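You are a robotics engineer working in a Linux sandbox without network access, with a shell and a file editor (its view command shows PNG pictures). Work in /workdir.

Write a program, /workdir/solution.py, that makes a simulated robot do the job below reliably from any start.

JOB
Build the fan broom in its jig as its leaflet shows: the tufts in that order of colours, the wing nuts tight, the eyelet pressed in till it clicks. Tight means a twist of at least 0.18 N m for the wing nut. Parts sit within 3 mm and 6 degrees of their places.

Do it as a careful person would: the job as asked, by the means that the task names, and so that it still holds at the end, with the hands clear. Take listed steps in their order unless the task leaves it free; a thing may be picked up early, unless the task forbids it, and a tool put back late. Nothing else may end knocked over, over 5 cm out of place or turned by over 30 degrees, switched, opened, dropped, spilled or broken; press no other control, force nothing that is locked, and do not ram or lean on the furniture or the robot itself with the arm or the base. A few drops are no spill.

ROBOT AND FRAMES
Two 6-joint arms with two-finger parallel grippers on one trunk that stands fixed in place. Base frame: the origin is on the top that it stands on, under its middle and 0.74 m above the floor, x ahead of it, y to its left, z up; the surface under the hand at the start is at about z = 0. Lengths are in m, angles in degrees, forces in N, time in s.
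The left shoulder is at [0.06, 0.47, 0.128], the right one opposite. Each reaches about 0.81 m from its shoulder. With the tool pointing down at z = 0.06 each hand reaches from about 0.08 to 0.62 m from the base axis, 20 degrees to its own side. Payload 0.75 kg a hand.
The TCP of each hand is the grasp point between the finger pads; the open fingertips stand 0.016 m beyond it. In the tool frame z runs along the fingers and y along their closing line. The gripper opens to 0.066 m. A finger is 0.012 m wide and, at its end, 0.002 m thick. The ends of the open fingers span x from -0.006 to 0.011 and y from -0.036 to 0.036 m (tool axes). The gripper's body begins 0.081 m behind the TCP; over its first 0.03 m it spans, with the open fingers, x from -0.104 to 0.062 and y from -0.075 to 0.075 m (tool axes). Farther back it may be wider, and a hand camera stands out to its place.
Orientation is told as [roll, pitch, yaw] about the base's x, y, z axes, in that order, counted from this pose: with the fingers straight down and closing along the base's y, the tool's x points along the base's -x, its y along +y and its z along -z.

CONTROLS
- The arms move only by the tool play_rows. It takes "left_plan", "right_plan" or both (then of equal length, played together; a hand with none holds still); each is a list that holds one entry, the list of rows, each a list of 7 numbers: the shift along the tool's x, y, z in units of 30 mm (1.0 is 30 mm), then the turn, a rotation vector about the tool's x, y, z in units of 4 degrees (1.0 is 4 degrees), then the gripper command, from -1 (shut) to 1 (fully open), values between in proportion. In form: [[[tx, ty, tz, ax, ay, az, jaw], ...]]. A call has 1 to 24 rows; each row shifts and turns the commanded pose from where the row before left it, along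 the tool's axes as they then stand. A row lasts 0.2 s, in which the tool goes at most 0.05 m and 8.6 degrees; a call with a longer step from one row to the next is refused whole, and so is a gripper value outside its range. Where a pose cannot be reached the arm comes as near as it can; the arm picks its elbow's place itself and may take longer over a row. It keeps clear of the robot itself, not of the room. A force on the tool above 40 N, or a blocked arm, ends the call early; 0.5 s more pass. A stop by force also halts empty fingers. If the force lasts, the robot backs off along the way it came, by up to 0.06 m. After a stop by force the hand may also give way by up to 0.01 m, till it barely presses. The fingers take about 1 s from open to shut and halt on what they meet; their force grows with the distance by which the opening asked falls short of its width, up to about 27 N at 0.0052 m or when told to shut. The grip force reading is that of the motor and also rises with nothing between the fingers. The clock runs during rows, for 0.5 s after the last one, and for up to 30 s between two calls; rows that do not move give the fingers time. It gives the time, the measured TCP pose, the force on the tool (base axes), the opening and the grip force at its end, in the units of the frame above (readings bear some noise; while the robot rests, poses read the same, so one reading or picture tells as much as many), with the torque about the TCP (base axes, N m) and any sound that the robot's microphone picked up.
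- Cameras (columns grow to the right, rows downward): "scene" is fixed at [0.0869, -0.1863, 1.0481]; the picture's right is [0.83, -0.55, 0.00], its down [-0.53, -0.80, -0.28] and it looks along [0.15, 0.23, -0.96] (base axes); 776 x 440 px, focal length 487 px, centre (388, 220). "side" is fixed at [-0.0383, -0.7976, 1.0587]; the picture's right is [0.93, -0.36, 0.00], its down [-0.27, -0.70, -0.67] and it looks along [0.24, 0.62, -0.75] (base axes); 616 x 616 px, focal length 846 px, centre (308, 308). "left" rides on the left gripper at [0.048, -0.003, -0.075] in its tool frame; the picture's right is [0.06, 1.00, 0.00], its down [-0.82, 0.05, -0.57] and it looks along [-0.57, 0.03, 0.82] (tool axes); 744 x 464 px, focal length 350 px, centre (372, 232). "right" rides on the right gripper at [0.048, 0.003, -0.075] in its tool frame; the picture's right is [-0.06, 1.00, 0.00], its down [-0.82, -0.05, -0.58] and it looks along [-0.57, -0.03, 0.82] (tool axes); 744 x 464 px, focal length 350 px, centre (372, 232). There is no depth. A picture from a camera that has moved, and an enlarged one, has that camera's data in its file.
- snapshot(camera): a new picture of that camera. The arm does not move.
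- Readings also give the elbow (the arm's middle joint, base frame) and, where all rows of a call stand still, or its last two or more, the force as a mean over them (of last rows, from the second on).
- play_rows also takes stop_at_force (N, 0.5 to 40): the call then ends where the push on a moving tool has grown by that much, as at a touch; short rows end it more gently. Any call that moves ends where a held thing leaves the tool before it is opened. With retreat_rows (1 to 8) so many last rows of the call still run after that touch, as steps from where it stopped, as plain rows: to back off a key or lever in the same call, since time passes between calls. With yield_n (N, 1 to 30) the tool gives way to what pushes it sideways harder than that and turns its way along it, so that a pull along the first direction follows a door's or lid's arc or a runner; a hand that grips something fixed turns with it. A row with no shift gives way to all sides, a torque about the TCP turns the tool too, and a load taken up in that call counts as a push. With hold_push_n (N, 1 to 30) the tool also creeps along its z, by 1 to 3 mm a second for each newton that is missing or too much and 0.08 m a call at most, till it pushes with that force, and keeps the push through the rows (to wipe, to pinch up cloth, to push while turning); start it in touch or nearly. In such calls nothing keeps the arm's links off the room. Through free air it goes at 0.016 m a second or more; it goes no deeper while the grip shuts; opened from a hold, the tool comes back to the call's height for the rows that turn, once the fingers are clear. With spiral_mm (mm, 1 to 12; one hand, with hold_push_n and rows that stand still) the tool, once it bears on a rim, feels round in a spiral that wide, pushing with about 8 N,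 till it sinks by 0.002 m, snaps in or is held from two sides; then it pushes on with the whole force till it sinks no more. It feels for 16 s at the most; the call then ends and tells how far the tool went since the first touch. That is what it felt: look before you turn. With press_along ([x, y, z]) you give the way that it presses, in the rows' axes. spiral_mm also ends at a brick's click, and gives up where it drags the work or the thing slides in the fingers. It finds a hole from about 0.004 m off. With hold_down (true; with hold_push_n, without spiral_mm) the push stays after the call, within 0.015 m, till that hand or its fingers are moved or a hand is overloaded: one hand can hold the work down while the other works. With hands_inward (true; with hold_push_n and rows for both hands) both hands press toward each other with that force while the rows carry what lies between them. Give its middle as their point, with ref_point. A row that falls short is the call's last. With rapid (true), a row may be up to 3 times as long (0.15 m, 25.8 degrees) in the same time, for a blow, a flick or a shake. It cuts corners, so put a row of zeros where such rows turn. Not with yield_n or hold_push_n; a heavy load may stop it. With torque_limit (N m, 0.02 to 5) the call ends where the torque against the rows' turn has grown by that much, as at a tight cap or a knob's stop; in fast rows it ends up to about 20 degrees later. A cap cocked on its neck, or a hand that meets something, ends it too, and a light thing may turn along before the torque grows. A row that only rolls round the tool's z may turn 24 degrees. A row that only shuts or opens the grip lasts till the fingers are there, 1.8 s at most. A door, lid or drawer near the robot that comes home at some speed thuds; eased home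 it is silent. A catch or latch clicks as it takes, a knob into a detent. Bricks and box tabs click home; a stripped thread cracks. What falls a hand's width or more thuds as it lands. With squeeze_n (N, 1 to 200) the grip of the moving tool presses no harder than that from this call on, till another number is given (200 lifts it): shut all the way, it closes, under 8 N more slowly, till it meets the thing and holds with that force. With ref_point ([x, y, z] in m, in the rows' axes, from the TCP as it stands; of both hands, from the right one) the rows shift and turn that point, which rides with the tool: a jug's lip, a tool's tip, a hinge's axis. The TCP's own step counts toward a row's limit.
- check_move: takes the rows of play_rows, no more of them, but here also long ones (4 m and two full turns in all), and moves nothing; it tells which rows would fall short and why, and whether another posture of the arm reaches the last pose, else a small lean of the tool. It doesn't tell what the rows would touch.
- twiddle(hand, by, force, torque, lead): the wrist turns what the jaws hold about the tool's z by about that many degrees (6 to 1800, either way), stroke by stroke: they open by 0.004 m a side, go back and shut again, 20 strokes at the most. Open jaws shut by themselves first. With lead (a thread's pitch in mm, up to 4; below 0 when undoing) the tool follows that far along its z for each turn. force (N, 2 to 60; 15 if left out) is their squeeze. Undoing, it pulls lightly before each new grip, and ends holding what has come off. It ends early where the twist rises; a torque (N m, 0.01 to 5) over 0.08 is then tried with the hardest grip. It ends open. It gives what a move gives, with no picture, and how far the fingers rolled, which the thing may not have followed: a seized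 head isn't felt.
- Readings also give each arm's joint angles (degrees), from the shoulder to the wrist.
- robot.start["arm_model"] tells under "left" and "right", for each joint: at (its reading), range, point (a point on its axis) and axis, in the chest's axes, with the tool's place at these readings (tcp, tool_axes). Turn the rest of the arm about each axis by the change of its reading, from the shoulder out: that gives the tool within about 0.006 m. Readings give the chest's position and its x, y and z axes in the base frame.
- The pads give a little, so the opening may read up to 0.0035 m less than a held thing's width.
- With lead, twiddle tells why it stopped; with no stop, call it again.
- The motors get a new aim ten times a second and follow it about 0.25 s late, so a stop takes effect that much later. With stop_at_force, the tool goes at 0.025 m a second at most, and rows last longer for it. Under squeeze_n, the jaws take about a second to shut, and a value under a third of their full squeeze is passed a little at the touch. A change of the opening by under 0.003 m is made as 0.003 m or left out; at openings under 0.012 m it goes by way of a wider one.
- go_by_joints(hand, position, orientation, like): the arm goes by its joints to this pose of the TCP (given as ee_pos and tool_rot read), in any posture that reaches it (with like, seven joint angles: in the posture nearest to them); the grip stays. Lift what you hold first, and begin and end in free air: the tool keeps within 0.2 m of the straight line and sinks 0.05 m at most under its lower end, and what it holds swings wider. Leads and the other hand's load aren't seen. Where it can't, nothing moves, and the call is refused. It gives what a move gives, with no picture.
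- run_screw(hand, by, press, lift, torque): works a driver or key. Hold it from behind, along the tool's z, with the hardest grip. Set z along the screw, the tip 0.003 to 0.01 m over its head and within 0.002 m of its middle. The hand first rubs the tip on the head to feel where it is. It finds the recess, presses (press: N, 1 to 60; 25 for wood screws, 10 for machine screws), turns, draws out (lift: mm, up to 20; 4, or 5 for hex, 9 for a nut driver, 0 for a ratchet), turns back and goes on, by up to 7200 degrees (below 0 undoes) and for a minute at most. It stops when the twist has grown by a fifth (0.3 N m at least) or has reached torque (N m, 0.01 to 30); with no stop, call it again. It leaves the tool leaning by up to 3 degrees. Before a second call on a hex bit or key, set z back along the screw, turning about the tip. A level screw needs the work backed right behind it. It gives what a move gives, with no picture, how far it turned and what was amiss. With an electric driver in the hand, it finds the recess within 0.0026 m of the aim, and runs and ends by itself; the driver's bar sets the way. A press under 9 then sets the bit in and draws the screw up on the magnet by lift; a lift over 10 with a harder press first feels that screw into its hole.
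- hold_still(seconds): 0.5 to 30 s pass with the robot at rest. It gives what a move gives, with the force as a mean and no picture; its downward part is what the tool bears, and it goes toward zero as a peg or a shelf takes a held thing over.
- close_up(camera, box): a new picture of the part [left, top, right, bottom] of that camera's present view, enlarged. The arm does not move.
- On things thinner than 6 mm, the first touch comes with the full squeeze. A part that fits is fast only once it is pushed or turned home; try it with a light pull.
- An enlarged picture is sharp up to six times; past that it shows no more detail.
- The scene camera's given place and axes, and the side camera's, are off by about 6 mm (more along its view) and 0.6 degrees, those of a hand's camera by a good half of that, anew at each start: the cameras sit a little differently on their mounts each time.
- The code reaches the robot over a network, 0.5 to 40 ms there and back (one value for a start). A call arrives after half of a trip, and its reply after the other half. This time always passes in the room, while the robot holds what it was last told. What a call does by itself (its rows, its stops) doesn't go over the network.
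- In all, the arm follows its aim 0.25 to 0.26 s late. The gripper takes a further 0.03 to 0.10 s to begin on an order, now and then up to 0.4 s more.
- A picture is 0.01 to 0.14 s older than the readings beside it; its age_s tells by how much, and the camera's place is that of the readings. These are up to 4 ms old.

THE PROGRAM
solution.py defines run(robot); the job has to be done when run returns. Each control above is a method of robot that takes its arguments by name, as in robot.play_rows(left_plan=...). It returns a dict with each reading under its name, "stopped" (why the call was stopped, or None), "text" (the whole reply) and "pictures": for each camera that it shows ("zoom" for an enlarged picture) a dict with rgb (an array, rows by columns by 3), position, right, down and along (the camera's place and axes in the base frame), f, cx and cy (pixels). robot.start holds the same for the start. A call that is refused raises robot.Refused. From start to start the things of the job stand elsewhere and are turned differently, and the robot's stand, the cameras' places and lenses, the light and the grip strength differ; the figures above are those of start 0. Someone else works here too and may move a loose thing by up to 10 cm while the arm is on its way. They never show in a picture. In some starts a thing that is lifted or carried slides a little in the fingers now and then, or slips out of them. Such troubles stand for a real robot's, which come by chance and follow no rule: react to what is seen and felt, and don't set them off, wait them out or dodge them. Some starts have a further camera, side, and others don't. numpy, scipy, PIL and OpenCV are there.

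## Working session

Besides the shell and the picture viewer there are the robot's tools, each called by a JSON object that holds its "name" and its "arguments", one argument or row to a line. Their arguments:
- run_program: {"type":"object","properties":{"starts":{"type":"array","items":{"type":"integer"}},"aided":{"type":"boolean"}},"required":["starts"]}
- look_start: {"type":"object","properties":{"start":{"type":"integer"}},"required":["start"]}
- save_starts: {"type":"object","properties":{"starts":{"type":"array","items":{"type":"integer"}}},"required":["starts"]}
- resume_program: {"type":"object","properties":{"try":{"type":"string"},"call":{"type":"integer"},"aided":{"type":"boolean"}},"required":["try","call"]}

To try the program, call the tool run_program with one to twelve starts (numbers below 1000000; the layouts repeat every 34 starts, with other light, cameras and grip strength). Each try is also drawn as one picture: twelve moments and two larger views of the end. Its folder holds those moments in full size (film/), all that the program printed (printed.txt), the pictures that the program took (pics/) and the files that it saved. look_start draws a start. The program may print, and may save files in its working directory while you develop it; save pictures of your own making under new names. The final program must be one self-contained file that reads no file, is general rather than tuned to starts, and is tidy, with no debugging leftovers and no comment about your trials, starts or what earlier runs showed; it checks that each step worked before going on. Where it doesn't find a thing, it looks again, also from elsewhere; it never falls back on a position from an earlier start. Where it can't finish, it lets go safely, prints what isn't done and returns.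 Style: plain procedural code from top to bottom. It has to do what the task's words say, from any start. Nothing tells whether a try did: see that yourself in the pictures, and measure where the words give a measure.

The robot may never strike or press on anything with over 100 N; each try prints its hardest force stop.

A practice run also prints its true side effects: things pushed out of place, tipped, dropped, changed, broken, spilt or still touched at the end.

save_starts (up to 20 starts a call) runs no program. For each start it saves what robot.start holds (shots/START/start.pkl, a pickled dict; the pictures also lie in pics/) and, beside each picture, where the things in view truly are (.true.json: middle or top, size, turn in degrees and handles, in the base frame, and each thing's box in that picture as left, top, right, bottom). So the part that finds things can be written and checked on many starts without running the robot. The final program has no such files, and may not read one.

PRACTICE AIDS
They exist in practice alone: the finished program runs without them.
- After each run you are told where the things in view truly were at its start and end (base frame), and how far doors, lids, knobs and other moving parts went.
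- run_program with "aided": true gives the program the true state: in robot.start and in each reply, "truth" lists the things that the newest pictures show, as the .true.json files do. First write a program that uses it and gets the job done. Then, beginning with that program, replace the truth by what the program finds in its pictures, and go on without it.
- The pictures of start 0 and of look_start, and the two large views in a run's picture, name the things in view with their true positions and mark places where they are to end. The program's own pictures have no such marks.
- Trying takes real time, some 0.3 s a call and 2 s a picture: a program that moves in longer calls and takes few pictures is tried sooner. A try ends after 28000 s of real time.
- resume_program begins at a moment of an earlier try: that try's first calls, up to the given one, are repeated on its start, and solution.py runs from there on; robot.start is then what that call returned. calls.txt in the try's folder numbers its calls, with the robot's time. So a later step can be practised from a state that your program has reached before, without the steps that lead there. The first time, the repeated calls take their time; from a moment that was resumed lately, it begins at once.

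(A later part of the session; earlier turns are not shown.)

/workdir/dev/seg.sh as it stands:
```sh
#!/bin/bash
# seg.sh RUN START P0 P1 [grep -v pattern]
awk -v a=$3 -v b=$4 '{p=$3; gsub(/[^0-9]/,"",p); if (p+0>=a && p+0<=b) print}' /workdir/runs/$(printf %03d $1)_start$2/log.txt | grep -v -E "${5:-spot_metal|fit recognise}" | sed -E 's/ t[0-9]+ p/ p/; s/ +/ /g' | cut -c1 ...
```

{"name": "run_program", "arguments": {
  "starts": [4,9,18,27,31,1,14,21,32,6],
  "aided": true
}}

```text
start 4: the program ran to its end; ended at 8421 s after 3222 calls; force stops 0; side effects: none; picture: runs/048_start4/film.png
truly, at the start (base frame, m): green bound tuft middle [0.313, 0.348, 0.007], turned -97.0 degrees; red bound tuft middle [0.454, 0.183, 0.007], turned -8.0 degrees; yellow bound tuft middle [0.147, 0.327, 0.007], turned -150.0 degrees; blue bound tuft middle [0.483, 0.357, 0.007], turned -100.0 degrees; yellow bound tuft middle [0.584, 0.402, 0.007], turned -96.0 degrees; red bound tuft middle [0.222, 0.214, 0.007], turned -6.0 degrees; green bound tuft middle [0.387, 0.363, 0.007], turned -89.0 degrees; clamp bar middle [0.262, -0.319, 0.005], turned -92.0 degrees; washer middle [0.51, -0.155, 0.013], turned -90.0 degrees; washer middle [0.512, -0.221, 0.013], turned -91.0 degrees; washer middle [0.51, -0.265, 0.013], turned -90.0 degrees; wing nut middle [0.095, 0.052, 0.007], turned -45.0 degrees; wing nut middle [0.135, -0.056, 0.007], turned -169.0 degrees; wing nut middle [0.244, -0.199, 0.007], turned -124.0 degrees; hanging eyelet middle [0.139, -0.216, 0.011], turned 15.0 degrees; broom stock middle [0.385, -0.075, 0.033], turned -90.0 degrees
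truly, at the end (base frame, m): green bound tuft middle [0.49, 0.055, 0.027], turned -126.0 degrees; red bound tuft middle [0.457, 0.073, 0.027], turned -114.0 degrees; yellow bound tuft middle [0.423, 0.084, 0.027], turned -104.0 degrees; blue bound tuft middle [0.385, 0.088, 0.027], turned -91.0 degrees; yellow bound tuft middle [0.35, 0.085, 0.027], turned -80.0 degrees; red bound tuft middle [0.313, 0.073, 0.027], turned -67.0 degrees; green bound tuft middle [0.281, 0.055, 0.027], turned -55.0 degrees; clamp bar middle [0.384, -0.004, 0.039], turned -90.0 degrees; washer middle [0.466, -0.015, 0.044], turned -130.0 degrees; washer middle [0.302, -0.015, 0.044], turned 48.0 degrees; washer middle [0.384, -0.007, 0.044], turned -5.0 degrees; wing nut middle [0.28, -0.083, 0.009], turned -73.0 degrees; wing nut middle [0.135, -0.056, 0.007], turned -169.0 degrees; wing nut middle [0.244, -0.199, 0.007], turned -124.0 degrees; hanging eyelet middle [0.139, -0.216, 0.011], turned 15.0 degrees; broom stock middle [0.385, -0.075, 0.033], turned -90.0 degrees
capped

start 9: the program ran to its end; ended at 1046 s after 1136 calls; force stops 0; side effects: none; picture: runs/048_start9/film.png
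truly, at the start (base frame, m): green bound tuft middle [0.331, 0.324, 0.007], turned -90.0 degrees; red bound tuft middle [0.456, 0.351, 0.007], turned -83.0 degrees; yellow bound tuft middle [0.15, 0.217, 0.007], turned 119.0 degrees; blue bound tuft middle [0.451, 0.181, 0.007], turned 171.0 degrees; yellow bound tuft middle [0.614, 0.366, 0.007], turned -135.0 degrees; red bound tuft middle [0.257, 0.291, 0.007], turned -79.0 degrees; green bound tuft middle [0.39, 0.335, 0.007], turned -87.0 degrees; clamp bar middle [0.294, -0.402, 0.005], turned 103.0 degrees; washer middle [0.51, -0.155, 0.013], turned -90.0 degrees; washer middle [0.51, -0.221, 0.013], turned -93.0 degrees; washer middle [0.51, -0.265, 0.013], turned -90.0 degrees; wing nut middle [0.206, 0.095, 0.007], turned -146.0 degrees; wing nut middle [0.222, -0.222, 0.007], turned 133.0 degrees; wing nut middle [0.395, -0.262, 0.007], turned 71.0 degrees; hanging eyelet middle [0.547, -0.343, 0.011], turned -95.0 degrees; broom stock middle [0.385, -0.075, 0.033], turned -90.0 degrees
truly, at the end (base frame, m): green bound tuft middle [0.491, 0.053, 0.027], turned -128.0 degrees; red bound tuft middle [0.311, 0.072, 0.027], turned -65.0 degrees; yellow bound tuft middle [0.423, 0.085, 0.027], turned -102.0 degrees; blue bound tuft middle [0.385, 0.089, 0.027], turned -90.0 degrees; yellow bound tuft middle [0.348, 0.085, 0.027], turned -78.0 degrees; red bound tuft middle [0.46, 0.073, 0.027], turned -116.0 degrees; green bound tuft middle [0.28, 0.055, 0.027], turned -54.0 degrees; clamp bar middle [0.385, -0.004, 0.039], turned -90.0 degrees; washer middle [0.51, -0.155, 0.013], turned -90.0 degrees; washer middle [0.353, -0.044, 0.013], turned 107.0 degrees; washer middle [0.51, -0.265, 0.013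], turned -90.0 degrees; wing nut middle [0.074, -0.143, 0.01], turned -60.0 degrees; wing nut middle [0.222, -0.222, 0.007], turned 133.0 degrees; wing nut middle [0.395, -0.262, 0.007], turned 71.0 degrees; hanging eyelet middle [0.547, -0.343, 0.011], turned -95.0 degrees; broom stock middle [0.385, -0.075, 0.033], turned -90.0 degrees
capped

start 18: the program ran to its end; ended at 3110 s after 5176 calls; force stops 0; side effects: none; picture: runs/048_start18/film.png
truly, at the start (base frame, m): green bound tuft middle [0.308, 0.359, 0.007], turned -84.0 degrees; red bound tuft middle [0.495, 0.486, 0.007], turned 30.0 degrees; yellow bound tuft middle [0.031, 0.212, 0.007], turned -160.0 degrees; blue bound tuft middle [0.403, 0.277, 0.007], turned -72.0 degrees; yellow bound tuft middle [0.59, 0.301, 0.007], turned 15.0 degrees; red bound tuft middle [0.205, 0.317, 0.007], turned -80.0 degrees; green bound tuft middle [0.226, 0.16, 0.007], turned -1.0 degrees; clamp bar middle [0.276, -0.407, 0.005], turned -98.0 degrees; washer middle [0.462, -0.157, 0.013], turned -93.0 degrees; washer middle [0.46, -0.217, 0.013], turned -90.0 degrees; washer middle [0.46, -0.265, 0.013], turned -90.0 degrees; wing nut middle [0.142, -0.193, 0.007], turned -163.0 degrees; wing nut middle [0.137, -0.018, 0.007], turned -67.0 degrees; wing nut middle [0.304, -0.308, 0.007], turned 61.0 degrees; hanging eyelet middle [0.484, -0.04, 0.011], turned -66.0 degrees; broom stock middle [0.335, -0.075, 0.033], turned -90.0 degrees
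truly, at the end (base frame, m): 
capped

start 27: the program ran to its end; ended at 7524 s after 2377 calls; force stops 0; side effects: none; picture: runs/048_start27/film.png
truly, at the start (base frame, m): green bound tuft middle [0.281, 0.274, 0.007], turned -90.0 degrees; red bound tuft middle [0.373, 0.117, 0.007], turned -180.0 degrees; yellow bound tuft middle [0.137, 0.251, 0.007], turned -70.0 degrees; blue bound tuft middle [0.432, 0.295, 0.007], turned -97.0 degrees; yellow bound tuft middle [0.56, 0.337, 0.007], turned 116.0 degrees; red bound tuft middle [0.183, 0.092, 0.007], turned 22.0 degrees; green bound tuft middle [0.343, 0.299, 0.007], turned -86.0 degrees; clamp bar middle [0.508, -0.384, 0.005], turned -14.0 degrees; washer middle [0.461, -0.211, 0.013], turned -95.0 degrees; washer middle [0.46, -0.26, 0.013], turned -90.0 degrees; washer middle [0.46, -0.315, 0.013], turned -90.0 degrees; wing nut middle [0.249, -0.313, 0.007], turned 80.0 degrees; wing nut middle [0.059, -0.231, 0.007], turned 132.0 degrees; wing nut middle [0.158, 0.005, 0.007], turned 119.0 degrees; hanging eyelet middle [0.133, -0.197, 0.011], turned -169.0 degrees; broom stock middle [0.335, -0.125, 0.033], turned -90.0 degrees
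truly, at the end (base frame, m): green bound tuft middle [0.442, 0.004, 0.027], turned -127.0 degrees; red bound tuft middle [0.41, 0.022, 0.027], turned -115.0 degrees; yellow bound tuft middle [0.374, 0.033, 0.027], turned -102.0 degrees; blue bound tuft middle [0.336, 0.037, 0.027], turned -90.0 degrees; yellow bound tuft middle [0.299, 0.034, 0.027], turned -78.0 degrees; red bound tuft middle [0.264, 0.022, 0.027], turned -66.0 degrees; green bound tuft middle [0.231, 0.003, 0.027], turned -54.0 degrees; clamp bar middle [0.336, -0.056, 0.039], turned -90.0 degrees; washer middle [0.335, -0.058, 0.044], turned -83.0 degrees; washer middle [0.418, -0.065, 0.044], turned -38.0 degrees; washer middle [0.253, -0.064, 0.044], turned -156.0 degrees; wing nut middle [0.249, -0.313, 0.007], turned 80.0 degrees; wing nut middle [0.361, -0.157, 0.024], turned -136.0 degrees; wing nut middle [0.158, 0.005, 0.007], turned 119.0 degrees; hanging eyelet middle [0.133, -0.197, 0.011], turned -169.0 degrees; top flange middle [0.325, -0.74, 0.009], turned -90.0 degrees
capped

start 31: the program ran to its end; ended at 1119 s after 1422 calls; force stops 0; side effects: none; picture: runs/048_start31/film.png
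truly, at the start (base frame, m): green bound tuft middle [0.34, 0.349, 0.007], turned -84.0 degrees; red bound tuft middle [0.478, 0.344, 0.007], turned -89.0 degrees; yellow bound tuft middle [0.1, 0.185, 0.007], turned -116.0 degrees; blue bound tuft middle [0.414, 0.311, 0.007], turned -84.0 degrees; yellow bound tuft middle [0.601, 0.344, 0.007], turned 66.0 degrees; red bound tuft middle [0.255, 0.332, 0.007], turned -73.0 degrees; green bound tuft middle [0.277, 0.196, 0.007], turned 3.0 degrees; clamp bar middle [0.387, -0.406, 0.005], turned 149.0 degrees; washer middle [0.51, -0.155, 0.013], turned -90.0 degrees; washer middle [0.51, -0.21, 0.013], turned -90.0 degrees; washer middle [0.508, -0.267, 0.013], turned -88.0 degrees; wing nut middle [0.526, -0.064, 0.007], turned -11.0 degrees; wing nut middle [0.195, -0.026, 0.007], turned -160.0 degrees; wing nut middle [0.308, -0.242, 0.007], turned -147.0 degrees; hanging eyelet middle [0.184, -0.122, 0.011], turned 46.0 degrees; broom stock middle [0.385, -0.075, 0.033], turned -90.0 degrees
truly, at the end (base frame, m): green bound tuft middle [0.492, 0.052, 0.027], turned -128.0 degrees; red bound tuft middle [0.314, 0.073, 0.027], turned -67.0 degrees; yellow bound tuft middle [0.424, 0.084, 0.027], turned -103.0 degrees; blue bound tuft middle [0.385, 0.088, 0.027], turned -90.0 degrees; yellow bound tuft middle [0.349, 0.084, 0.027], turned -78.0 degrees; red bound tuft middle [0.458, 0.074, 0.027], turned -114.0 degrees; green bound tuft middle [0.281, 0.054, 0.027], turned -54.0 degrees; clamp bar middle [0.385, -0.003, 0.039], turned -90.0 degrees; washer middle [0.409, -0.034, 0.013], turned -85.0 degrees; washer middle [0.51, -0.21, 0.013], turned -90.0 degrees; washer middle [0.508, -0.267, 0.013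], turned -88.0 degrees; wing nut middle [0.526, -0.064, 0.007], turned -11.0 degrees; wing nut middle [0.195, -0.026, 0.007], turned -160.0 degrees; wing nut middle [0.308, -0.242, 0.007], turned -147.0 degrees; hanging eyelet middle [0.184, -0.122, 0.011], turned 46.0 degrees; broom stock middle [0.385, -0.075, 0.033], turned -90.0 degrees
capped

start 1: the program ran to its end; ended at 1355 s after 2336 calls; force stops 0; side effects: none; picture: runs/048_start1/film.png
truly, at the start (base frame, m): green bound tuft middle [0.145, -0.019, 0.007], turned 112.0 degrees; red bound tuft middle [0.442, 0.343, 0.007], turned -90.0 degrees; yellow bound tuft middle [0.048, 0.223, 0.007], turned 96.0 degrees; blue bound tuft middle [0.389, 0.374, 0.007], turned -90.0 degrees; yellow bound tuft middle [0.557, 0.451, 0.007], turned -139.0 degrees; red bound tuft middle [0.152, 0.232, 0.007], turned 120.0 degrees; green bound tuft middle [0.25, 0.317, 0.007], turned -90.0 degrees; clamp bar middle [0.331, -0.403, 0.005], turned -138.0 degrees; washer middle [0.46, -0.105, 0.013], turned -90.0 degrees; washer middle [0.46, -0.16, 0.013], turned -90.0 degrees; washer middle [0.461, -0.199, 0.013], turned -88.0 degrees; wing nut middle [0.17, -0.174, 0.007], turned -84.0 degrees; wing nut middle [0.345, -0.171, 0.007], turned -161.0 degrees; wing nut middle [0.034, -0.109, 0.007], turned -168.0 degrees; hanging eyelet middle [0.558, -0.198, 0.011], turned -141.0 degrees; broom stock middle [0.335, -0.025, 0.033], turned -90.0 degrees
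truly, at the end (base frame, m): green bound tuft middle [0.44, 0.107, 0.027], turned -125.0 degrees; red bound tuft middle [0.408, 0.125, 0.027], turned -113.0 degrees; yellow bound tuft middle [0.373, 0.136, 0.027], turned -101.0 degrees; blue bound tuft middle [0.336, 0.14, 0.027], turned -90.0 degrees; yellow bound tuft middle [0.299, 0.136, 0.027], turned -78.0 degrees; red bound tuft middle [0.264, 0.124, 0.027], turned -66.0 degrees; green bound tuft middle [0.231, 0.106, 0.027], turned -54.0 degrees; clamp bar middle [0.337, 0.049, 0.038], turned -91.0 degrees; washer middle [0.419, 0.037, 0.044], turned -94.0 degrees; washer middle [0.337, 0.045, 0.044], turned -99.0 degrees; washer middle [0.254, 0.038, 0.044], turned 169.0 degrees; wing nut middle [0.419, 0.036, 0.055], turned -90.0 degrees; wing nut middle [0.345, -0.171, 0.007], turned -161.0 degrees; wing nut middle [0.034, -0.109, 0.007], turned -168.0 degrees; hanging eyelet middle [0.558, -0.198, 0.011], turned -141.0 degrees; broom stock middle [0.335, -0.023, 0.033], turned -91.0 degrees
capped

start 14: the program ran to its end; ended at 2130 s after 2185 calls; force stops 1, the hardest at 46 N; side effects: none; picture: runs/048_start14/film.png
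truly, at the start (base frame, m): green bound tuft middle [0.281, 0.324, 0.007], turned -90.0 degrees; red bound tuft middle [0.418, 0.304, 0.007], turned -76.0 degrees; yellow bound tuft middle [0.023, 0.142, 0.007], turned -61.0 degrees; blue bound tuft middle [0.62, 0.399, 0.007], turned -84.0 degrees; yellow bound tuft middle [0.376, 0.171, 0.007], turned -178.0 degrees; red bound tuft middle [0.148, 0.318, 0.007], turned -100.0 degrees; green bound tuft middle [0.34, 0.305, 0.007], turned -89.0 degrees; clamp bar middle [0.067, -0.153, 0.005], turned -63.0 degrees; washer middle [0.46, -0.155, 0.013], turned -90.0 degrees; washer middle [0.462, -0.194, 0.013], turned -87.0 degrees; washer middle [0.461, -0.249, 0.013], turned -84.0 degrees; wing nut middle [0.341, -0.227, 0.007], turned 136.0 degrees; wing nut middle [0.15, 0.029, 0.007], turned -130.0 degrees; wing nut middle [0.293, -0.466, 0.007], turned 92.0 degrees; hanging eyelet middle [0.534, -0.295, 0.011], turned -178.0 degrees; top flange middle [0.325, -0.69, 0.009], turned -90.0 degrees
truly, at the end (base frame, m): green bound tuft middle [0.232, 0.056, 0.027], turned -55.0 degrees; red bound tuft middle [0.409, 0.072, 0.027], turned -115.0 degrees; yellow bound tuft middle [0.375, 0.083, 0.027], turned -103.0 degrees; blue bound tuft middle [0.337, 0.089, 0.027], turned -91.0 degrees; yellow bound tuft middle [0.299, 0.085, 0.027], turned -78.0 degrees; red bound tuft middle [0.264, 0.074, 0.027], turned -67.0 degrees; green bound tuft middle [0.442, 0.053, 0.027], turned -127.0 degrees; clamp bar middle [0.337, -0.003, 0.038], turned -91.0 degrees; washer middle [0.254, -0.013, 0.044], turned -143.0 degrees; washer middle [0.418, -0.016, 0.044], turned -4.0 degrees; washer middle [0.337, -0.007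, 0.044], turned 18.0 degrees; wing nut middle [0.419, -0.016, 0.055], turned -21.0 degrees; wing nut middle [0.254, -0.014, 0.055], turned 72.0 degrees; wing nut middle [0.336, -0.007, 0.055], turned 164.0 degrees; hanging eyelet middle [0.334, -0.175, 0.029], turned -71.0 degrees; top flange middle [0.325, -0.69, 0.009], turned -90.0 degrees
The broom is built.

start 21: the program ran to its end; ended at 1818 s after 1806 calls; force stops 1, the hardest at 43 N; side effects: none; picture: runs/048_start21/film.png
truly, at the start (base frame, m): green bound tuft middle [0.387, 0.137, 0.007], turned 178.0 degrees; red bound tuft middle [0.474, 0.281, 0.007], turned -90.0 degrees; yellow bound tuft middle [0.17, 0.279, 0.007], turned -69.0 degrees; blue bound tuft middle [0.153, 0.017, 0.007], turned -75.0 degrees; yellow bound tuft middle [0.562, 0.259, 0.007], turned -85.0 degrees; red bound tuft middle [0.296, 0.259, 0.007], turned -87.0 degrees; green bound tuft middle [0.382, 0.298, 0.007], turned -86.0 degrees; clamp bar middle [0.302, -0.417, 0.005], turned 128.0 degrees; washer middle [0.51, -0.205, 0.013], turned -90.0 degrees; washer middle [0.51, -0.26, 0.013], turned -90.0 degrees; washer middle [0.51, -0.315, 0.013], turned -90.0 degrees; wing nut middle [0.468, -0.325, 0.007], turned 72.0 degrees; wing nut middle [0.544, -0.109, 0.007], turned 10.0 degrees; wing nut middle [0.229, -0.268, 0.007], turned -35.0 degrees; hanging eyelet middle [0.241, -0.117, 0.011], turned 97.0 degrees; broom stock middle [0.385, -0.125, 0.033], turned -90.0 degrees
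truly, at the end (base frame, m): green bound tuft middle [0.283, 0.005, 0.027], turned -55.0 degrees; red bound tuft middle [0.461, 0.023, 0.027], turned -115.0 degrees; yellow bound tuft middle [0.425, 0.034, 0.027], turned -104.0 degrees; blue bound tuft middle [0.387, 0.039, 0.027], turned -91.0 degrees; yellow bound tuft middle [0.35, 0.035, 0.027], turned -78.0 degrees; red bound tuft middle [0.315, 0.023, 0.027], turned -67.0 degrees; green bound tuft middle [0.491, 0.005, 0.027], turned -125.0 degrees; clamp bar middle [0.387, -0.053, 0.038], turned -91.0 degrees; washer middle [0.468, -0.065, 0.044], turned -137.0 degrees; washer middle [0.387, -0.057, 0.044], turned 100.0 degrees; washer middle [0.304, -0.062, 0.044], turned -144.0 degrees; wing nut middle [0.304, -0.063, 0.055], turned 137.0 degrees; wing nut middle [0.386, -0.057, 0.055], turned -104.0 degrees; wing nut middle [0.469, -0.065, 0.055], turned -12.0 degrees; hanging eyelet middle [0.384, -0.225, 0.029], turned 98.0 degrees; top flange middle [0.375, -0.74, 0.009], turned -90.0 degrees
The broom is built.

start 32: the program ran to its end; ended at 2099 s after 1788 calls; force stops 0; side effects: none; picture: runs/048_start32/film.png
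truly, at the start (base frame, m): green bound tuft middle [0.227, 0.383, 0.007], turned -93.0 degrees; red bound tuft middle [0.458, 0.398, 0.007], turned -87.0 degrees; yellow bound tuft middle [0.11, -0.145, 0.007], turned 99.0 degrees; blue bound tuft middle [0.43, 0.193, 0.007], turned -113.0 degrees; yellow bound tuft middle [0.24, 0.125, 0.007], turned 6.0 degrees; red bound tuft middle [0.121, 0.325, 0.007], turned -119.0 degrees; green bound tuft middle [0.301, 0.32, 0.007], turned -99.0 degrees; clamp bar middle [0.38, -0.499, 0.005], turned -40.0 degrees; washer middle [0.46, -0.205, 0.013], turned -90.0 degrees; washer middle [0.46, -0.26, 0.013], turned -90.0 degrees; washer middle [0.46, -0.315, 0.013], turned -90.0 degrees; wing nut middle [0.38, -0.272, 0.007], turned 85.0 degrees; wing nut middle [0.174, 0.051, 0.007], turned 16.0 degrees; wing nut middle [0.154, -0.284, 0.007], turned 165.0 degrees; hanging eyelet middle [0.185, -0.176, 0.011], turned -64.0 degrees; broom stock middle [0.335, -0.125, 0.033], turned -90.0 degrees
truly, at the end (base frame, m): green bound tuft middle [0.231, 0.005, 0.027], turned -54.0 degrees; red bound tuft middle [0.409, 0.022, 0.027], turned -114.0 degrees; yellow bound tuft middle [0.372, 0.035, 0.027], turned -101.0 degrees; blue bound tuft middle [0.336, 0.038, 0.027], turned -90.0 degrees; yellow bound tuft middle [0.298, 0.035, 0.027], turned -77.0 degrees; red bound tuft middle [0.263, 0.023, 0.027], turned -65.0 degrees; green bound tuft middle [0.443, 0.002, 0.027], turned -128.0 degrees; clamp bar middle [0.336, -0.054, 0.038], turned -90.0 degrees; washer middle [0.419, -0.064, 0.044], turned -16.0 degrees; washer middle [0.337, -0.056, 0.044], turned -61.0 degrees; washer middle [0.254, -0.063, 0.044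], turned -31.0 degrees; wing nut middle [0.419, -0.065, 0.055], turned 171.0 degrees; wing nut middle [0.174, 0.051, 0.007], turned 16.0 degrees; wing nut middle [0.336, -0.057, 0.055], turned -123.0 degrees; hanging eyelet middle [0.185, -0.176, 0.011], turned -64.0 degrees; top flange middle [0.325, -0.74, 0.009], turned -90.0 degrees
capped

start 6: the program ran to its end; ended at 1395 s after 1436 calls; force stops 0; side effects: none; picture: runs/048_start6/film.png
truly, at the start (base frame, m): green bound tuft middle [0.357, 0.245, 0.007], turned -70.0 degrees; red bound tuft middle [0.504, 0.261, 0.007], turned 98.0 degrees; yellow bound tuft middle [0.191, 0.349, 0.007], turned -107.0 degrees; blue bound tuft middle [0.439, 0.324, 0.007], turned -90.0 degrees; yellow bound tuft middle [0.637, 0.382, 0.007], turned -44.0 degrees; red bound tuft middle [0.139, -0.059, 0.007], turned 135.0 degrees; green bound tuft middle [0.094, 0.118, 0.007], turned -12.0 degrees; clamp bar middle [0.361, -0.425, 0.005], turned -141.0 degrees; washer middle [0.51, -0.155, 0.013], turned -90.0 degrees; washer middle [0.51, -0.21, 0.013], turned -90.0 degrees; washer middle [0.51, -0.265, 0.013], turned -90.0 degrees; wing nut middle [0.275, -0.278, 0.007], turned -54.0 degrees; wing nut middle [0.248, 0.125, 0.007], turned 140.0 degrees; wing nut middle [0.15, -0.321, 0.007], turned 160.0 degrees; hanging eyelet middle [0.354, -0.24, 0.011], turned -128.0 degrees; broom stock middle [0.385, -0.075, 0.033], turned -90.0 degrees
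truly, at the end (base frame, m): green bound tuft middle [0.491, 0.055, 0.027], turned -125.0 degrees; red bound tuft middle [0.313, 0.074, 0.027], turned -65.0 degrees; yellow bound tuft middle [0.426, 0.085, 0.027], turned -104.0 degrees; blue bound tuft middle [0.387, 0.09, 0.027], turned -90.0 degrees; yellow bound tuft middle [0.349, 0.085, 0.027], turned -78.0 degrees; red bound tuft middle [0.459, 0.073, 0.027], turned -114.0 degrees; green bound tuft middle [0.281, 0.056, 0.027], turned -53.0 degrees; clamp bar middle [0.386, -0.003, 0.038], turned -90.0 degrees; washer middle [0.469, -0.014, 0.044], turned -114.0 degrees; washer middle [0.304, -0.012, 0.044], turned -84.0 degrees; washer middle [0.387, -0.006, 0.044], turned -98.0 degrees; wing nut middle [0.386, -0.006, 0.061], turned 75.0 degrees; wing nut middle [0.09, -0.204, 0.01], turned 0.0 degrees; wing nut middle [0.469, -0.014, 0.055], turned 4.0 degrees; hanging eyelet middle [0.354, -0.24, 0.011], turned -129.0 degrees; broom stock middle [0.385, -0.074, 0.033], turned -91.0 degrees
capped
```

```bash
cd /workdir; MAX=1700 python3 dev/sum.py 48 | sed -E 's/\{no plan \(([^}]*)\)\}\{[a-z ]*lies where no hand can take it\}/{NP \1}/g'
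```

```text
== 1 S BL@24+ YL@35+ YL@46{yellow tuft was not where it had been seen}SI YL@50+ RL@61+ RL@72- RL@81+ GL@92+ GL@103+ cR@114+ wR@128+ wR@142+ wR@156+ nr(17)@170{right arm did not get there: stopped in ro}SI nr(26)@175 nL@180+T nr(28)@202{fingers missed nut} nl(26)@204{nut was gone when hand came down}SI nwr(30)@210{fingers missed nut} nr(30)@212{fingers missed nut} nl(32)@214{nut was gone when hand came down}SI nwr(36)@220{fingers missed nut} nr(35)@222{fingers missed nut} nr(36)@224{fingers missed nut} nl(38)@226{nut was gone when hand came down}SI nwr(42)@232{fingers missed nut} nwr(42)@234{fingers missed nut}{capped} real 3157 s
== 4 S BL@30+ YL@41+ YL@52+ RL@63+ RL@74+ GL@87+ GL@98- GL@107+ cR@118{drop 1 -28 -22}{dropped}SI cR@124xxxxxxxx{clamp would not go in} cR@167? cR@168+ wR@184{drop 1 31 -25}{dropped}SI wR@196{drop 2 0 -27}{dropped}SI wR@203{fingers missed washer} wR@205{fingers missed washer} wR@207{fingers missed washer} wR@209{washer was gone when hand came down}SI wR@215x+ wR@236{washer was not where it had been seen}SI wR@241+ wR@257{washer was not where it had been seen}SI wR@268{drop 1 -84 18}{dropped}SI wR@277{drop 2 -7 -14}{dropped}SI wR@284~{drop 3 2 27}{dropped}SI wR@291+ nl(49)@307 nl(19)@312 nR@317{drop 1 -37 132}{dropped}SI nl@347 nR@352{drop 2 -81 17}{dropped}SI{NP [277, -85, 9], 107, 76}SI{NP [278, -85, 8], 107, 76}s!{nut was not found}SI{NP [278, -84, 8], 107, 76}SI{NP [278, -85, 8], 107, 76}s!{nut was not found}SI{NP [277, -85, 8], 107, 76}SI{NP [278, -85, 9], 107, 76}s!{nut was not found}SI{NP [277, -85, 9], 107, 76}SI{NP [277, -85, 8], 107, 76} real 15316 s
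== 6 S nwl(19)@31 BL@36+ YL@47+ YL@58+ RL@69+ RL@80+ GL@93+ GL@106+{[0,-18.3]}-SI BL@128+ cR@141+ wR@157+ wR@173+ wR@189+ nr(18)@205{right arm did not get there: stopped in ro}SI nR@213+T nwr(20)@239{fingers missed nut} nwr(20)@241? nr(19)@242{fingers missed nut} nwr(20)@244{nut was not where it had been seen}SI nr(18)@249{nut slipped out of fingers}SI nr(18)@253{fingers missed nut} nwr(21)@255{nut was not where it had been seen}SI nr(17)@258{fingers missed nut} nr(17)@260{nut was not where it had been seen}SI nr(26)@263 nR@268+{capped} real 3035 s
== 9 S nl(20)@25? nl(20)@26 BL@31+ YL@42+ YL@53{yellow tuft was not where it had been seen}SI YL@55+ RL@66+ RL@77+ GL@88+ GL@99+ cR@110{drop 1 -69 -29}{dropped}SI cR@117xxxxxxx~x{clamp would not go in} cR@160+{[1,14.2]}> wR@181{drop 1 -39 57}{dropped}SI wR(24)@191? wR(24)@192{washer was not where it had been seen}SI wR(24)@201? wR(27)@202{fingers missed washer} wR(31)@204{washer was not where it had been seen}SI wR(31)@213{fingers missed washer} wR(34)@215{fingers missed washer} wR(33)@217{washer was not where it had been seen}SI wL(33)@226{fingers missed washer} wR(30)@228{fingers missed washer} wR(36)@230{washer was not where it had been seen} real 1912 s
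== 14 S Yl@26{yellow tuft was not where it had been seen}SI Yl@30 BL@35+ YL@46+ YL@57+ RL@68~+ RL@79+ GL@92+ GL@105+ cR@118+ wR@132+ wR@146+ wR@160+ nwr(23)@174{fingers missed nut} nwr(24)@176? nwr(30)@177 nR@182+T nr(16)@204 nR@209+T nl(18)@231? nl(18)@232 nR@237+T eR@259+[ the force on the tool pa]<snap>P{[0,2.7,1,2.7,3,2.7,6,3.2]}L>>>>{[5,2.2]}L>TTTTT real 5297 s
== 18 S Gl(18)@28 BL@33+ YL@44~+ YL@55+ RL@66+ RL@77+ GL@88+ GL@99+ cR@110{drop 1 53 64}{dropped}SI cR@116{clamp was not where it had been seen}SI cR@120+ wR@134{drop 1 -27 65}{dropped}SI{no plan ([309, -43, 13], -2, 0) cpu 3.5}{washer lies where no hand can take it}SI{no plan ([309, -43, 13], -5, 0) cpu 3.2}{washer lies where no hand can take it}SI wR@247{drop 2 35 7}{dropped}SI wR@256x+ wR@275+ wR@289{washer was not where it had been seen}s!{washer was not found}s!{washer was not found}s!{washer was not found}s!{washer was not found}s!{washer was not found}s!{washer was not found}s!{washer was not found}s!{washer was not found}s!{washer was not found}s!{washer was not found}s!{washer was not found}s!{washer was not found}s!{washer was not found}s!{washer was not found}s!{washer was not found} real 5435 s
== 21 S Gl@31 BL@36+ YL@47+ YL@58+ RL@69+ RL@80+ GL@93+ Gl@106{green tuft was not where it had been seen}SI Gl@111 GR@116+ cR@129+ wR@143+ wR@157+ wR@171+ nwr(21)@185? nwr(21)@186#{fingers missed nut} nwr(22)@188? nwr(21)@189 nR@194+T nwr(20)@216 nR@221+T nr(17)@243 nR@248+T eR@272+[ the force on the tool pa]<snap>PTTT real 4678 s
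== 27 S Rl(14)@22 BL@27+ YL@38+ YL@49+ RL@60+ RL@71+ GL@84+ GL@97+ cR@110{drop 1 80 -33}{dropped}SI cR@116+ wR@132{drop 1 36 102}{dropped}SI wR@139{fingers missed washer} wR@141{washer was not where it had been seen}SI wl(22)@146~ wR@151{drop 2 -28 -22}{dropped}SI wR(18)@158+ wR@174+ wR@190{drop 1 -93 79}{dropped}-SI wR@200{drop 2 69 32}{dropped}SI wR@213{drop 3 47 -12}{dropped}SI wR@220+ nr(16)@236 nR@241{drop 1 -93 -7}{dropped}SI nr@250 nR@255{drop 2 22 -8}{dropped}SI nwr(21)@278{fingers missed nut} nwr(21)@280{nut was not where it had been seen}SI nr(16)@321{nut was not where it had been seen}SI nr(16)@356{nut was not where it had been seen}s!{nut was not found}SI nr(16)@583{nut was not where it had been seen}s!{nut was not found}SI nr(16)@804{nut was not where it had been seen}SI nr(17)@839{nut was not where it had been seen}s!{nut was not found}SI nr(18)@1059{nut was not where it had been seen}s!{nut was not found} real 14049 s
== 31 S BL@24+ YL@35+ YL@46+ RL@57+ RL@68+ GL@81+ GL@92- GL@101+ cR@116{drop 1 33 -22}{dropped}SI cr@122 cL@127+ wR@141{drop 1 69 40}{dropped}SI{NP [476, -44, 13], 1, 11}SI{NP [476, -44, 13], 1, 14}SI wR(14)@174{drop 2 25 41}{dropped}SI{no plan ([410, -34, 13], 1, 9) cpu 2.3}{washer lies where no hand can take it}SI{NP [409, -34, 13], -2, 10}s!{washer was not found}SI{no plan ([409, -34, 13], -5, 0) cpu 2.1}{washer lies where no hand can take it}SI{NP [409, -34, 13], -2, 9}s!{washer was not found}SI{NP [409, -34, 13], -2, 8}SI{NP [409, -34, 13], -1, 9} real 1952 s
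== 32 S BL@25+ YL@36+ YR@47+ RL@58+ RL@69~+ GL@82+ GL@95+ cR@108+ wR@122+ wR@136+ wR@150+ nwr(21)@164 nR@169+T nr(17)@191? nr(16)@192 nR@197+T nwr(19)@219{fingers missed nut} nwr(21)@221{fingers missed nut} nwr(21)@223{fingers missed nut} nwr(21)@225{fingers missed nut} nwr(21)@227{fingers missed nut} nwr(21)@229{fingers missed nut} nwr(22)@231{fingers missed nut} nwl(22)@233{nut was not where it had been seen}SI nr(16)@272{nut was not where it had been seen}SI{NP [594, 173, 10], 43, 0}{capped} real 5044 s
```

```bash
cd /workdir; ls -la runs/048_start{1,6,32}/log.pkl; W=190 dev/seg.sh 48 32 219 235 | head -70
```

```text
-rw-r--r-- 1 agent agent 32803080 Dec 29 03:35 runs/048_start1/log.pkl
-rw-r--r-- 1 agent agent 43218072 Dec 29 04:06 runs/048_start32/log.pkl
-rw-r--r-- 1 agent agent 42677516 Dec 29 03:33 runs/048_start6/log.pkl
[1165 p219] stray_tufts [-0.7, 0.3, 0.8, -0.2, -0.2, 0.3, inf, -1.2, -0.2, -0.2, -0.7, -0.7, -0.7, -0.2]
[1215 p219] plan ===== nut ([179, 53, 7], 16, 90) right rest [ 50. -154.] w10/16 lean 40,42 cost 19 cpu 4.8
[1218 p220] recognise nut 0.67 [179. 53. 7.] cpu 6.4
[1218 p220] fit find_again nut 0.90 155 [-1.9 -1.5 2.4 0. 0.1 -0.3]
[1218 p220] find_again ([177, 51, 9], 16, 90) cpu 6.5
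[1220 p221] fit pick nut 0.86 181 [-0.4 -0. 0.2 -0.1 0.2 0.1]
[1230 p221] pick TROUBLE the fingers missed the nut
[1230 p221] bring TROUBLE the fingers missed the nut
[1280 p221] plan ===== nut ([177, 51, 9], 16, 90) right rest [ 50. -154.] w10/16 lean 34,47 cost 21 cpu 5.3
[1284 p222] recognise nut 0.87 [177. 51. 9.] cpu 8.2
[1284 p222] fit find_again nut 0.77 137 [-0.3 0.9 0.3 0.1 0.2 0.1]
[1284 p222] find_again ([177, 52, 10], 16, 90) cpu 8.3
[1286 p223] fit pick nut 0.84 189 [-0. 0.1 -0.2 0.2 -0. 0. ]
[1295 p223] pick TROUBLE the fingers missed the nut
[1295 p223] bring TROUBLE the fingers missed the nut
[1345 p223] plan ===== nut ([177, 52, 10], 16, 90) right rest [150. -94.] w10/16 lean 46,39 cost 21 cpu 7.3
[1349 p224] recognise nut 0.63 [177. 52. 10.] cpu 8.8
[1349 p224] fit find_again nut 0.84 169 [ 0.4 -1.2 -0.6 -0.1 -0. -0.1]
[1349 p224] find_again ([177, 51, 9], 16, 90) cpu 8.9
[1351 p225] fit pick nut 0.80 210 [-0.4 -0.1 0. -0.1 0. 0.1]
[1363 p225] pick TROUBLE the fingers missed the nut
[1363 p225] bring TROUBLE the fingers missed the nut
[1413 p225] plan ===== nut ([177, 51, 9], 16, 90) right rest [ 50. -154.] w10/16 lean 46,39 cost 21 cpu 7.1
[1417 p226] recognise nut 0.86 [177. 51. 9.] cpu 7.3
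[1417 p226] fit find_again nut 0.78 152 [-0.6 0.4 0.3 -0.3 0.2 0.2]
[1417 p226] find_again ([176, 51, 9], 16, 90) cpu 7.4
[1419 p227] fit pick nut 0.85 214 [0.2 0.4 0.2 0.2 0.1 0. ]
[1429 p227] pick TROUBLE the fingers missed the nut
[1429 p227] bring TROUBLE the fingers missed the nut
[1480 p227] plan ===== nut ([176, 51, 9], 16, 90) right rest [150. -94.] w10/16 lean 36,43 cost 21 cpu 7.8
[1484 p228] fit find_again nut 0.85 178 [ 0.8 0.1 0.2 0.2 -0.5 -0.3]
[1484 p228] find_again ([177, 51, 9], 16, 90) cpu 7.8
[1486 p229] fit pick nut 0.82 219 [-0.1 -0.4 -0.1 -0. 0.1 -0.1]
[1495 p229] pick TROUBLE the fingers missed the nut
[1495 p229] bring TROUBLE the fingers missed the nut
[1546 p229] plan ===== nut ([177, 51, 9], 16, 90) right rest [ 50. -154.] w10/16 lean 29,46 cost 21 cpu 8.0
[1549 p230] fit find_again nut 0.91 162 [-0.2 0.3 0.3 0.2 0. -0.1]
[1549 p230] find_again ([177, 52, 10], 16, 90) cpu 8.6
[1551 p231] fit pick nut 0.92 207 [-0.2 -0.2 -0.1 -0. 0.1 0.1]
[1561 p231] pick TROUBLE the fingers missed the nut
[1561 p231] bring TROUBLE the fingers missed the nut
[1613 p231] plan ===== nut ([177, 52, 10], 16, 90) right rest [ 50. -154.] w10/16 lean 36,43 cost 22 cpu 8.5
[1617 p232] recognise nut 0.79 [177. 52. 10.] cpu 9.9
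[1617 p232] fit find_again nut 0.77 144 [-0.2 0.1 -0.3 -0.3 0.6 0.2]
[1617 p232] find_again ([177, 52, 9], 16, 90) cpu 10.1
[1619 p233] fit pick nut 0.83 196 [ 0.1 -0. 0. 0.2 0.1 -0.1]
[1629 p233] pick TROUBLE the fingers missed the nut
[1629 p233] bring TROUBLE the fingers missed the nut
[1679 p233] plan ===== nut ([177, 52, 9], 16, 90) left rest [110. 166.] w10/16 lean 29,51 cost 22 cpu 7.8
[1684 p234] recognise nut 0.83 [177. 52. 9.] cpu 6.7
[1684 p234] fit find_again nut 0.69 93 [ 1.7 -1.2 -1.4 -0.1 -0. -0.1]
[1684 p234] find_again TROUBLE the nut was not where it had been seen
[1684 p234] pick TROUBLE the nut was not where it had been seen
[1684 p234] bring TROUBLE the nut was not where it had been seen
```

```bash
cd /workdir/dev; COLS=3 S=0.55 python3 show.py 48 32 219 220 221 222 231 232 >/dev/null; echo done
```

```text
done
```

View /workdir/viz/show.png

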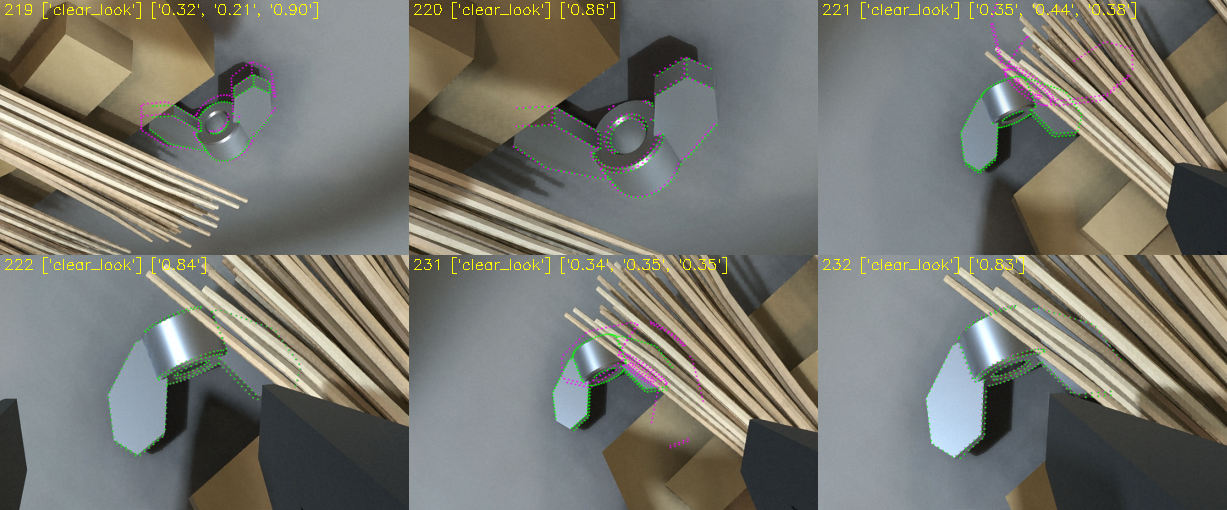

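```bash
cd /workdir; ls; wc -l src/*.py; ls tries 2>/dev/null | tail -20
```

```text
ck
dev
exp
pics
runs
shots
solution.py
src
src_039
src_044
src_046
start0
viz
    83 src/a_base.py
   116 src/b_models.py
   207 src/c_vision.py
   341 src/d_arm.py
   221 src/e_calib.py
   345 src/f_search.py
   183 src/g_plan.py
   424 src/h_handle.py
   259 src/i_finish.py
  2179 total
```

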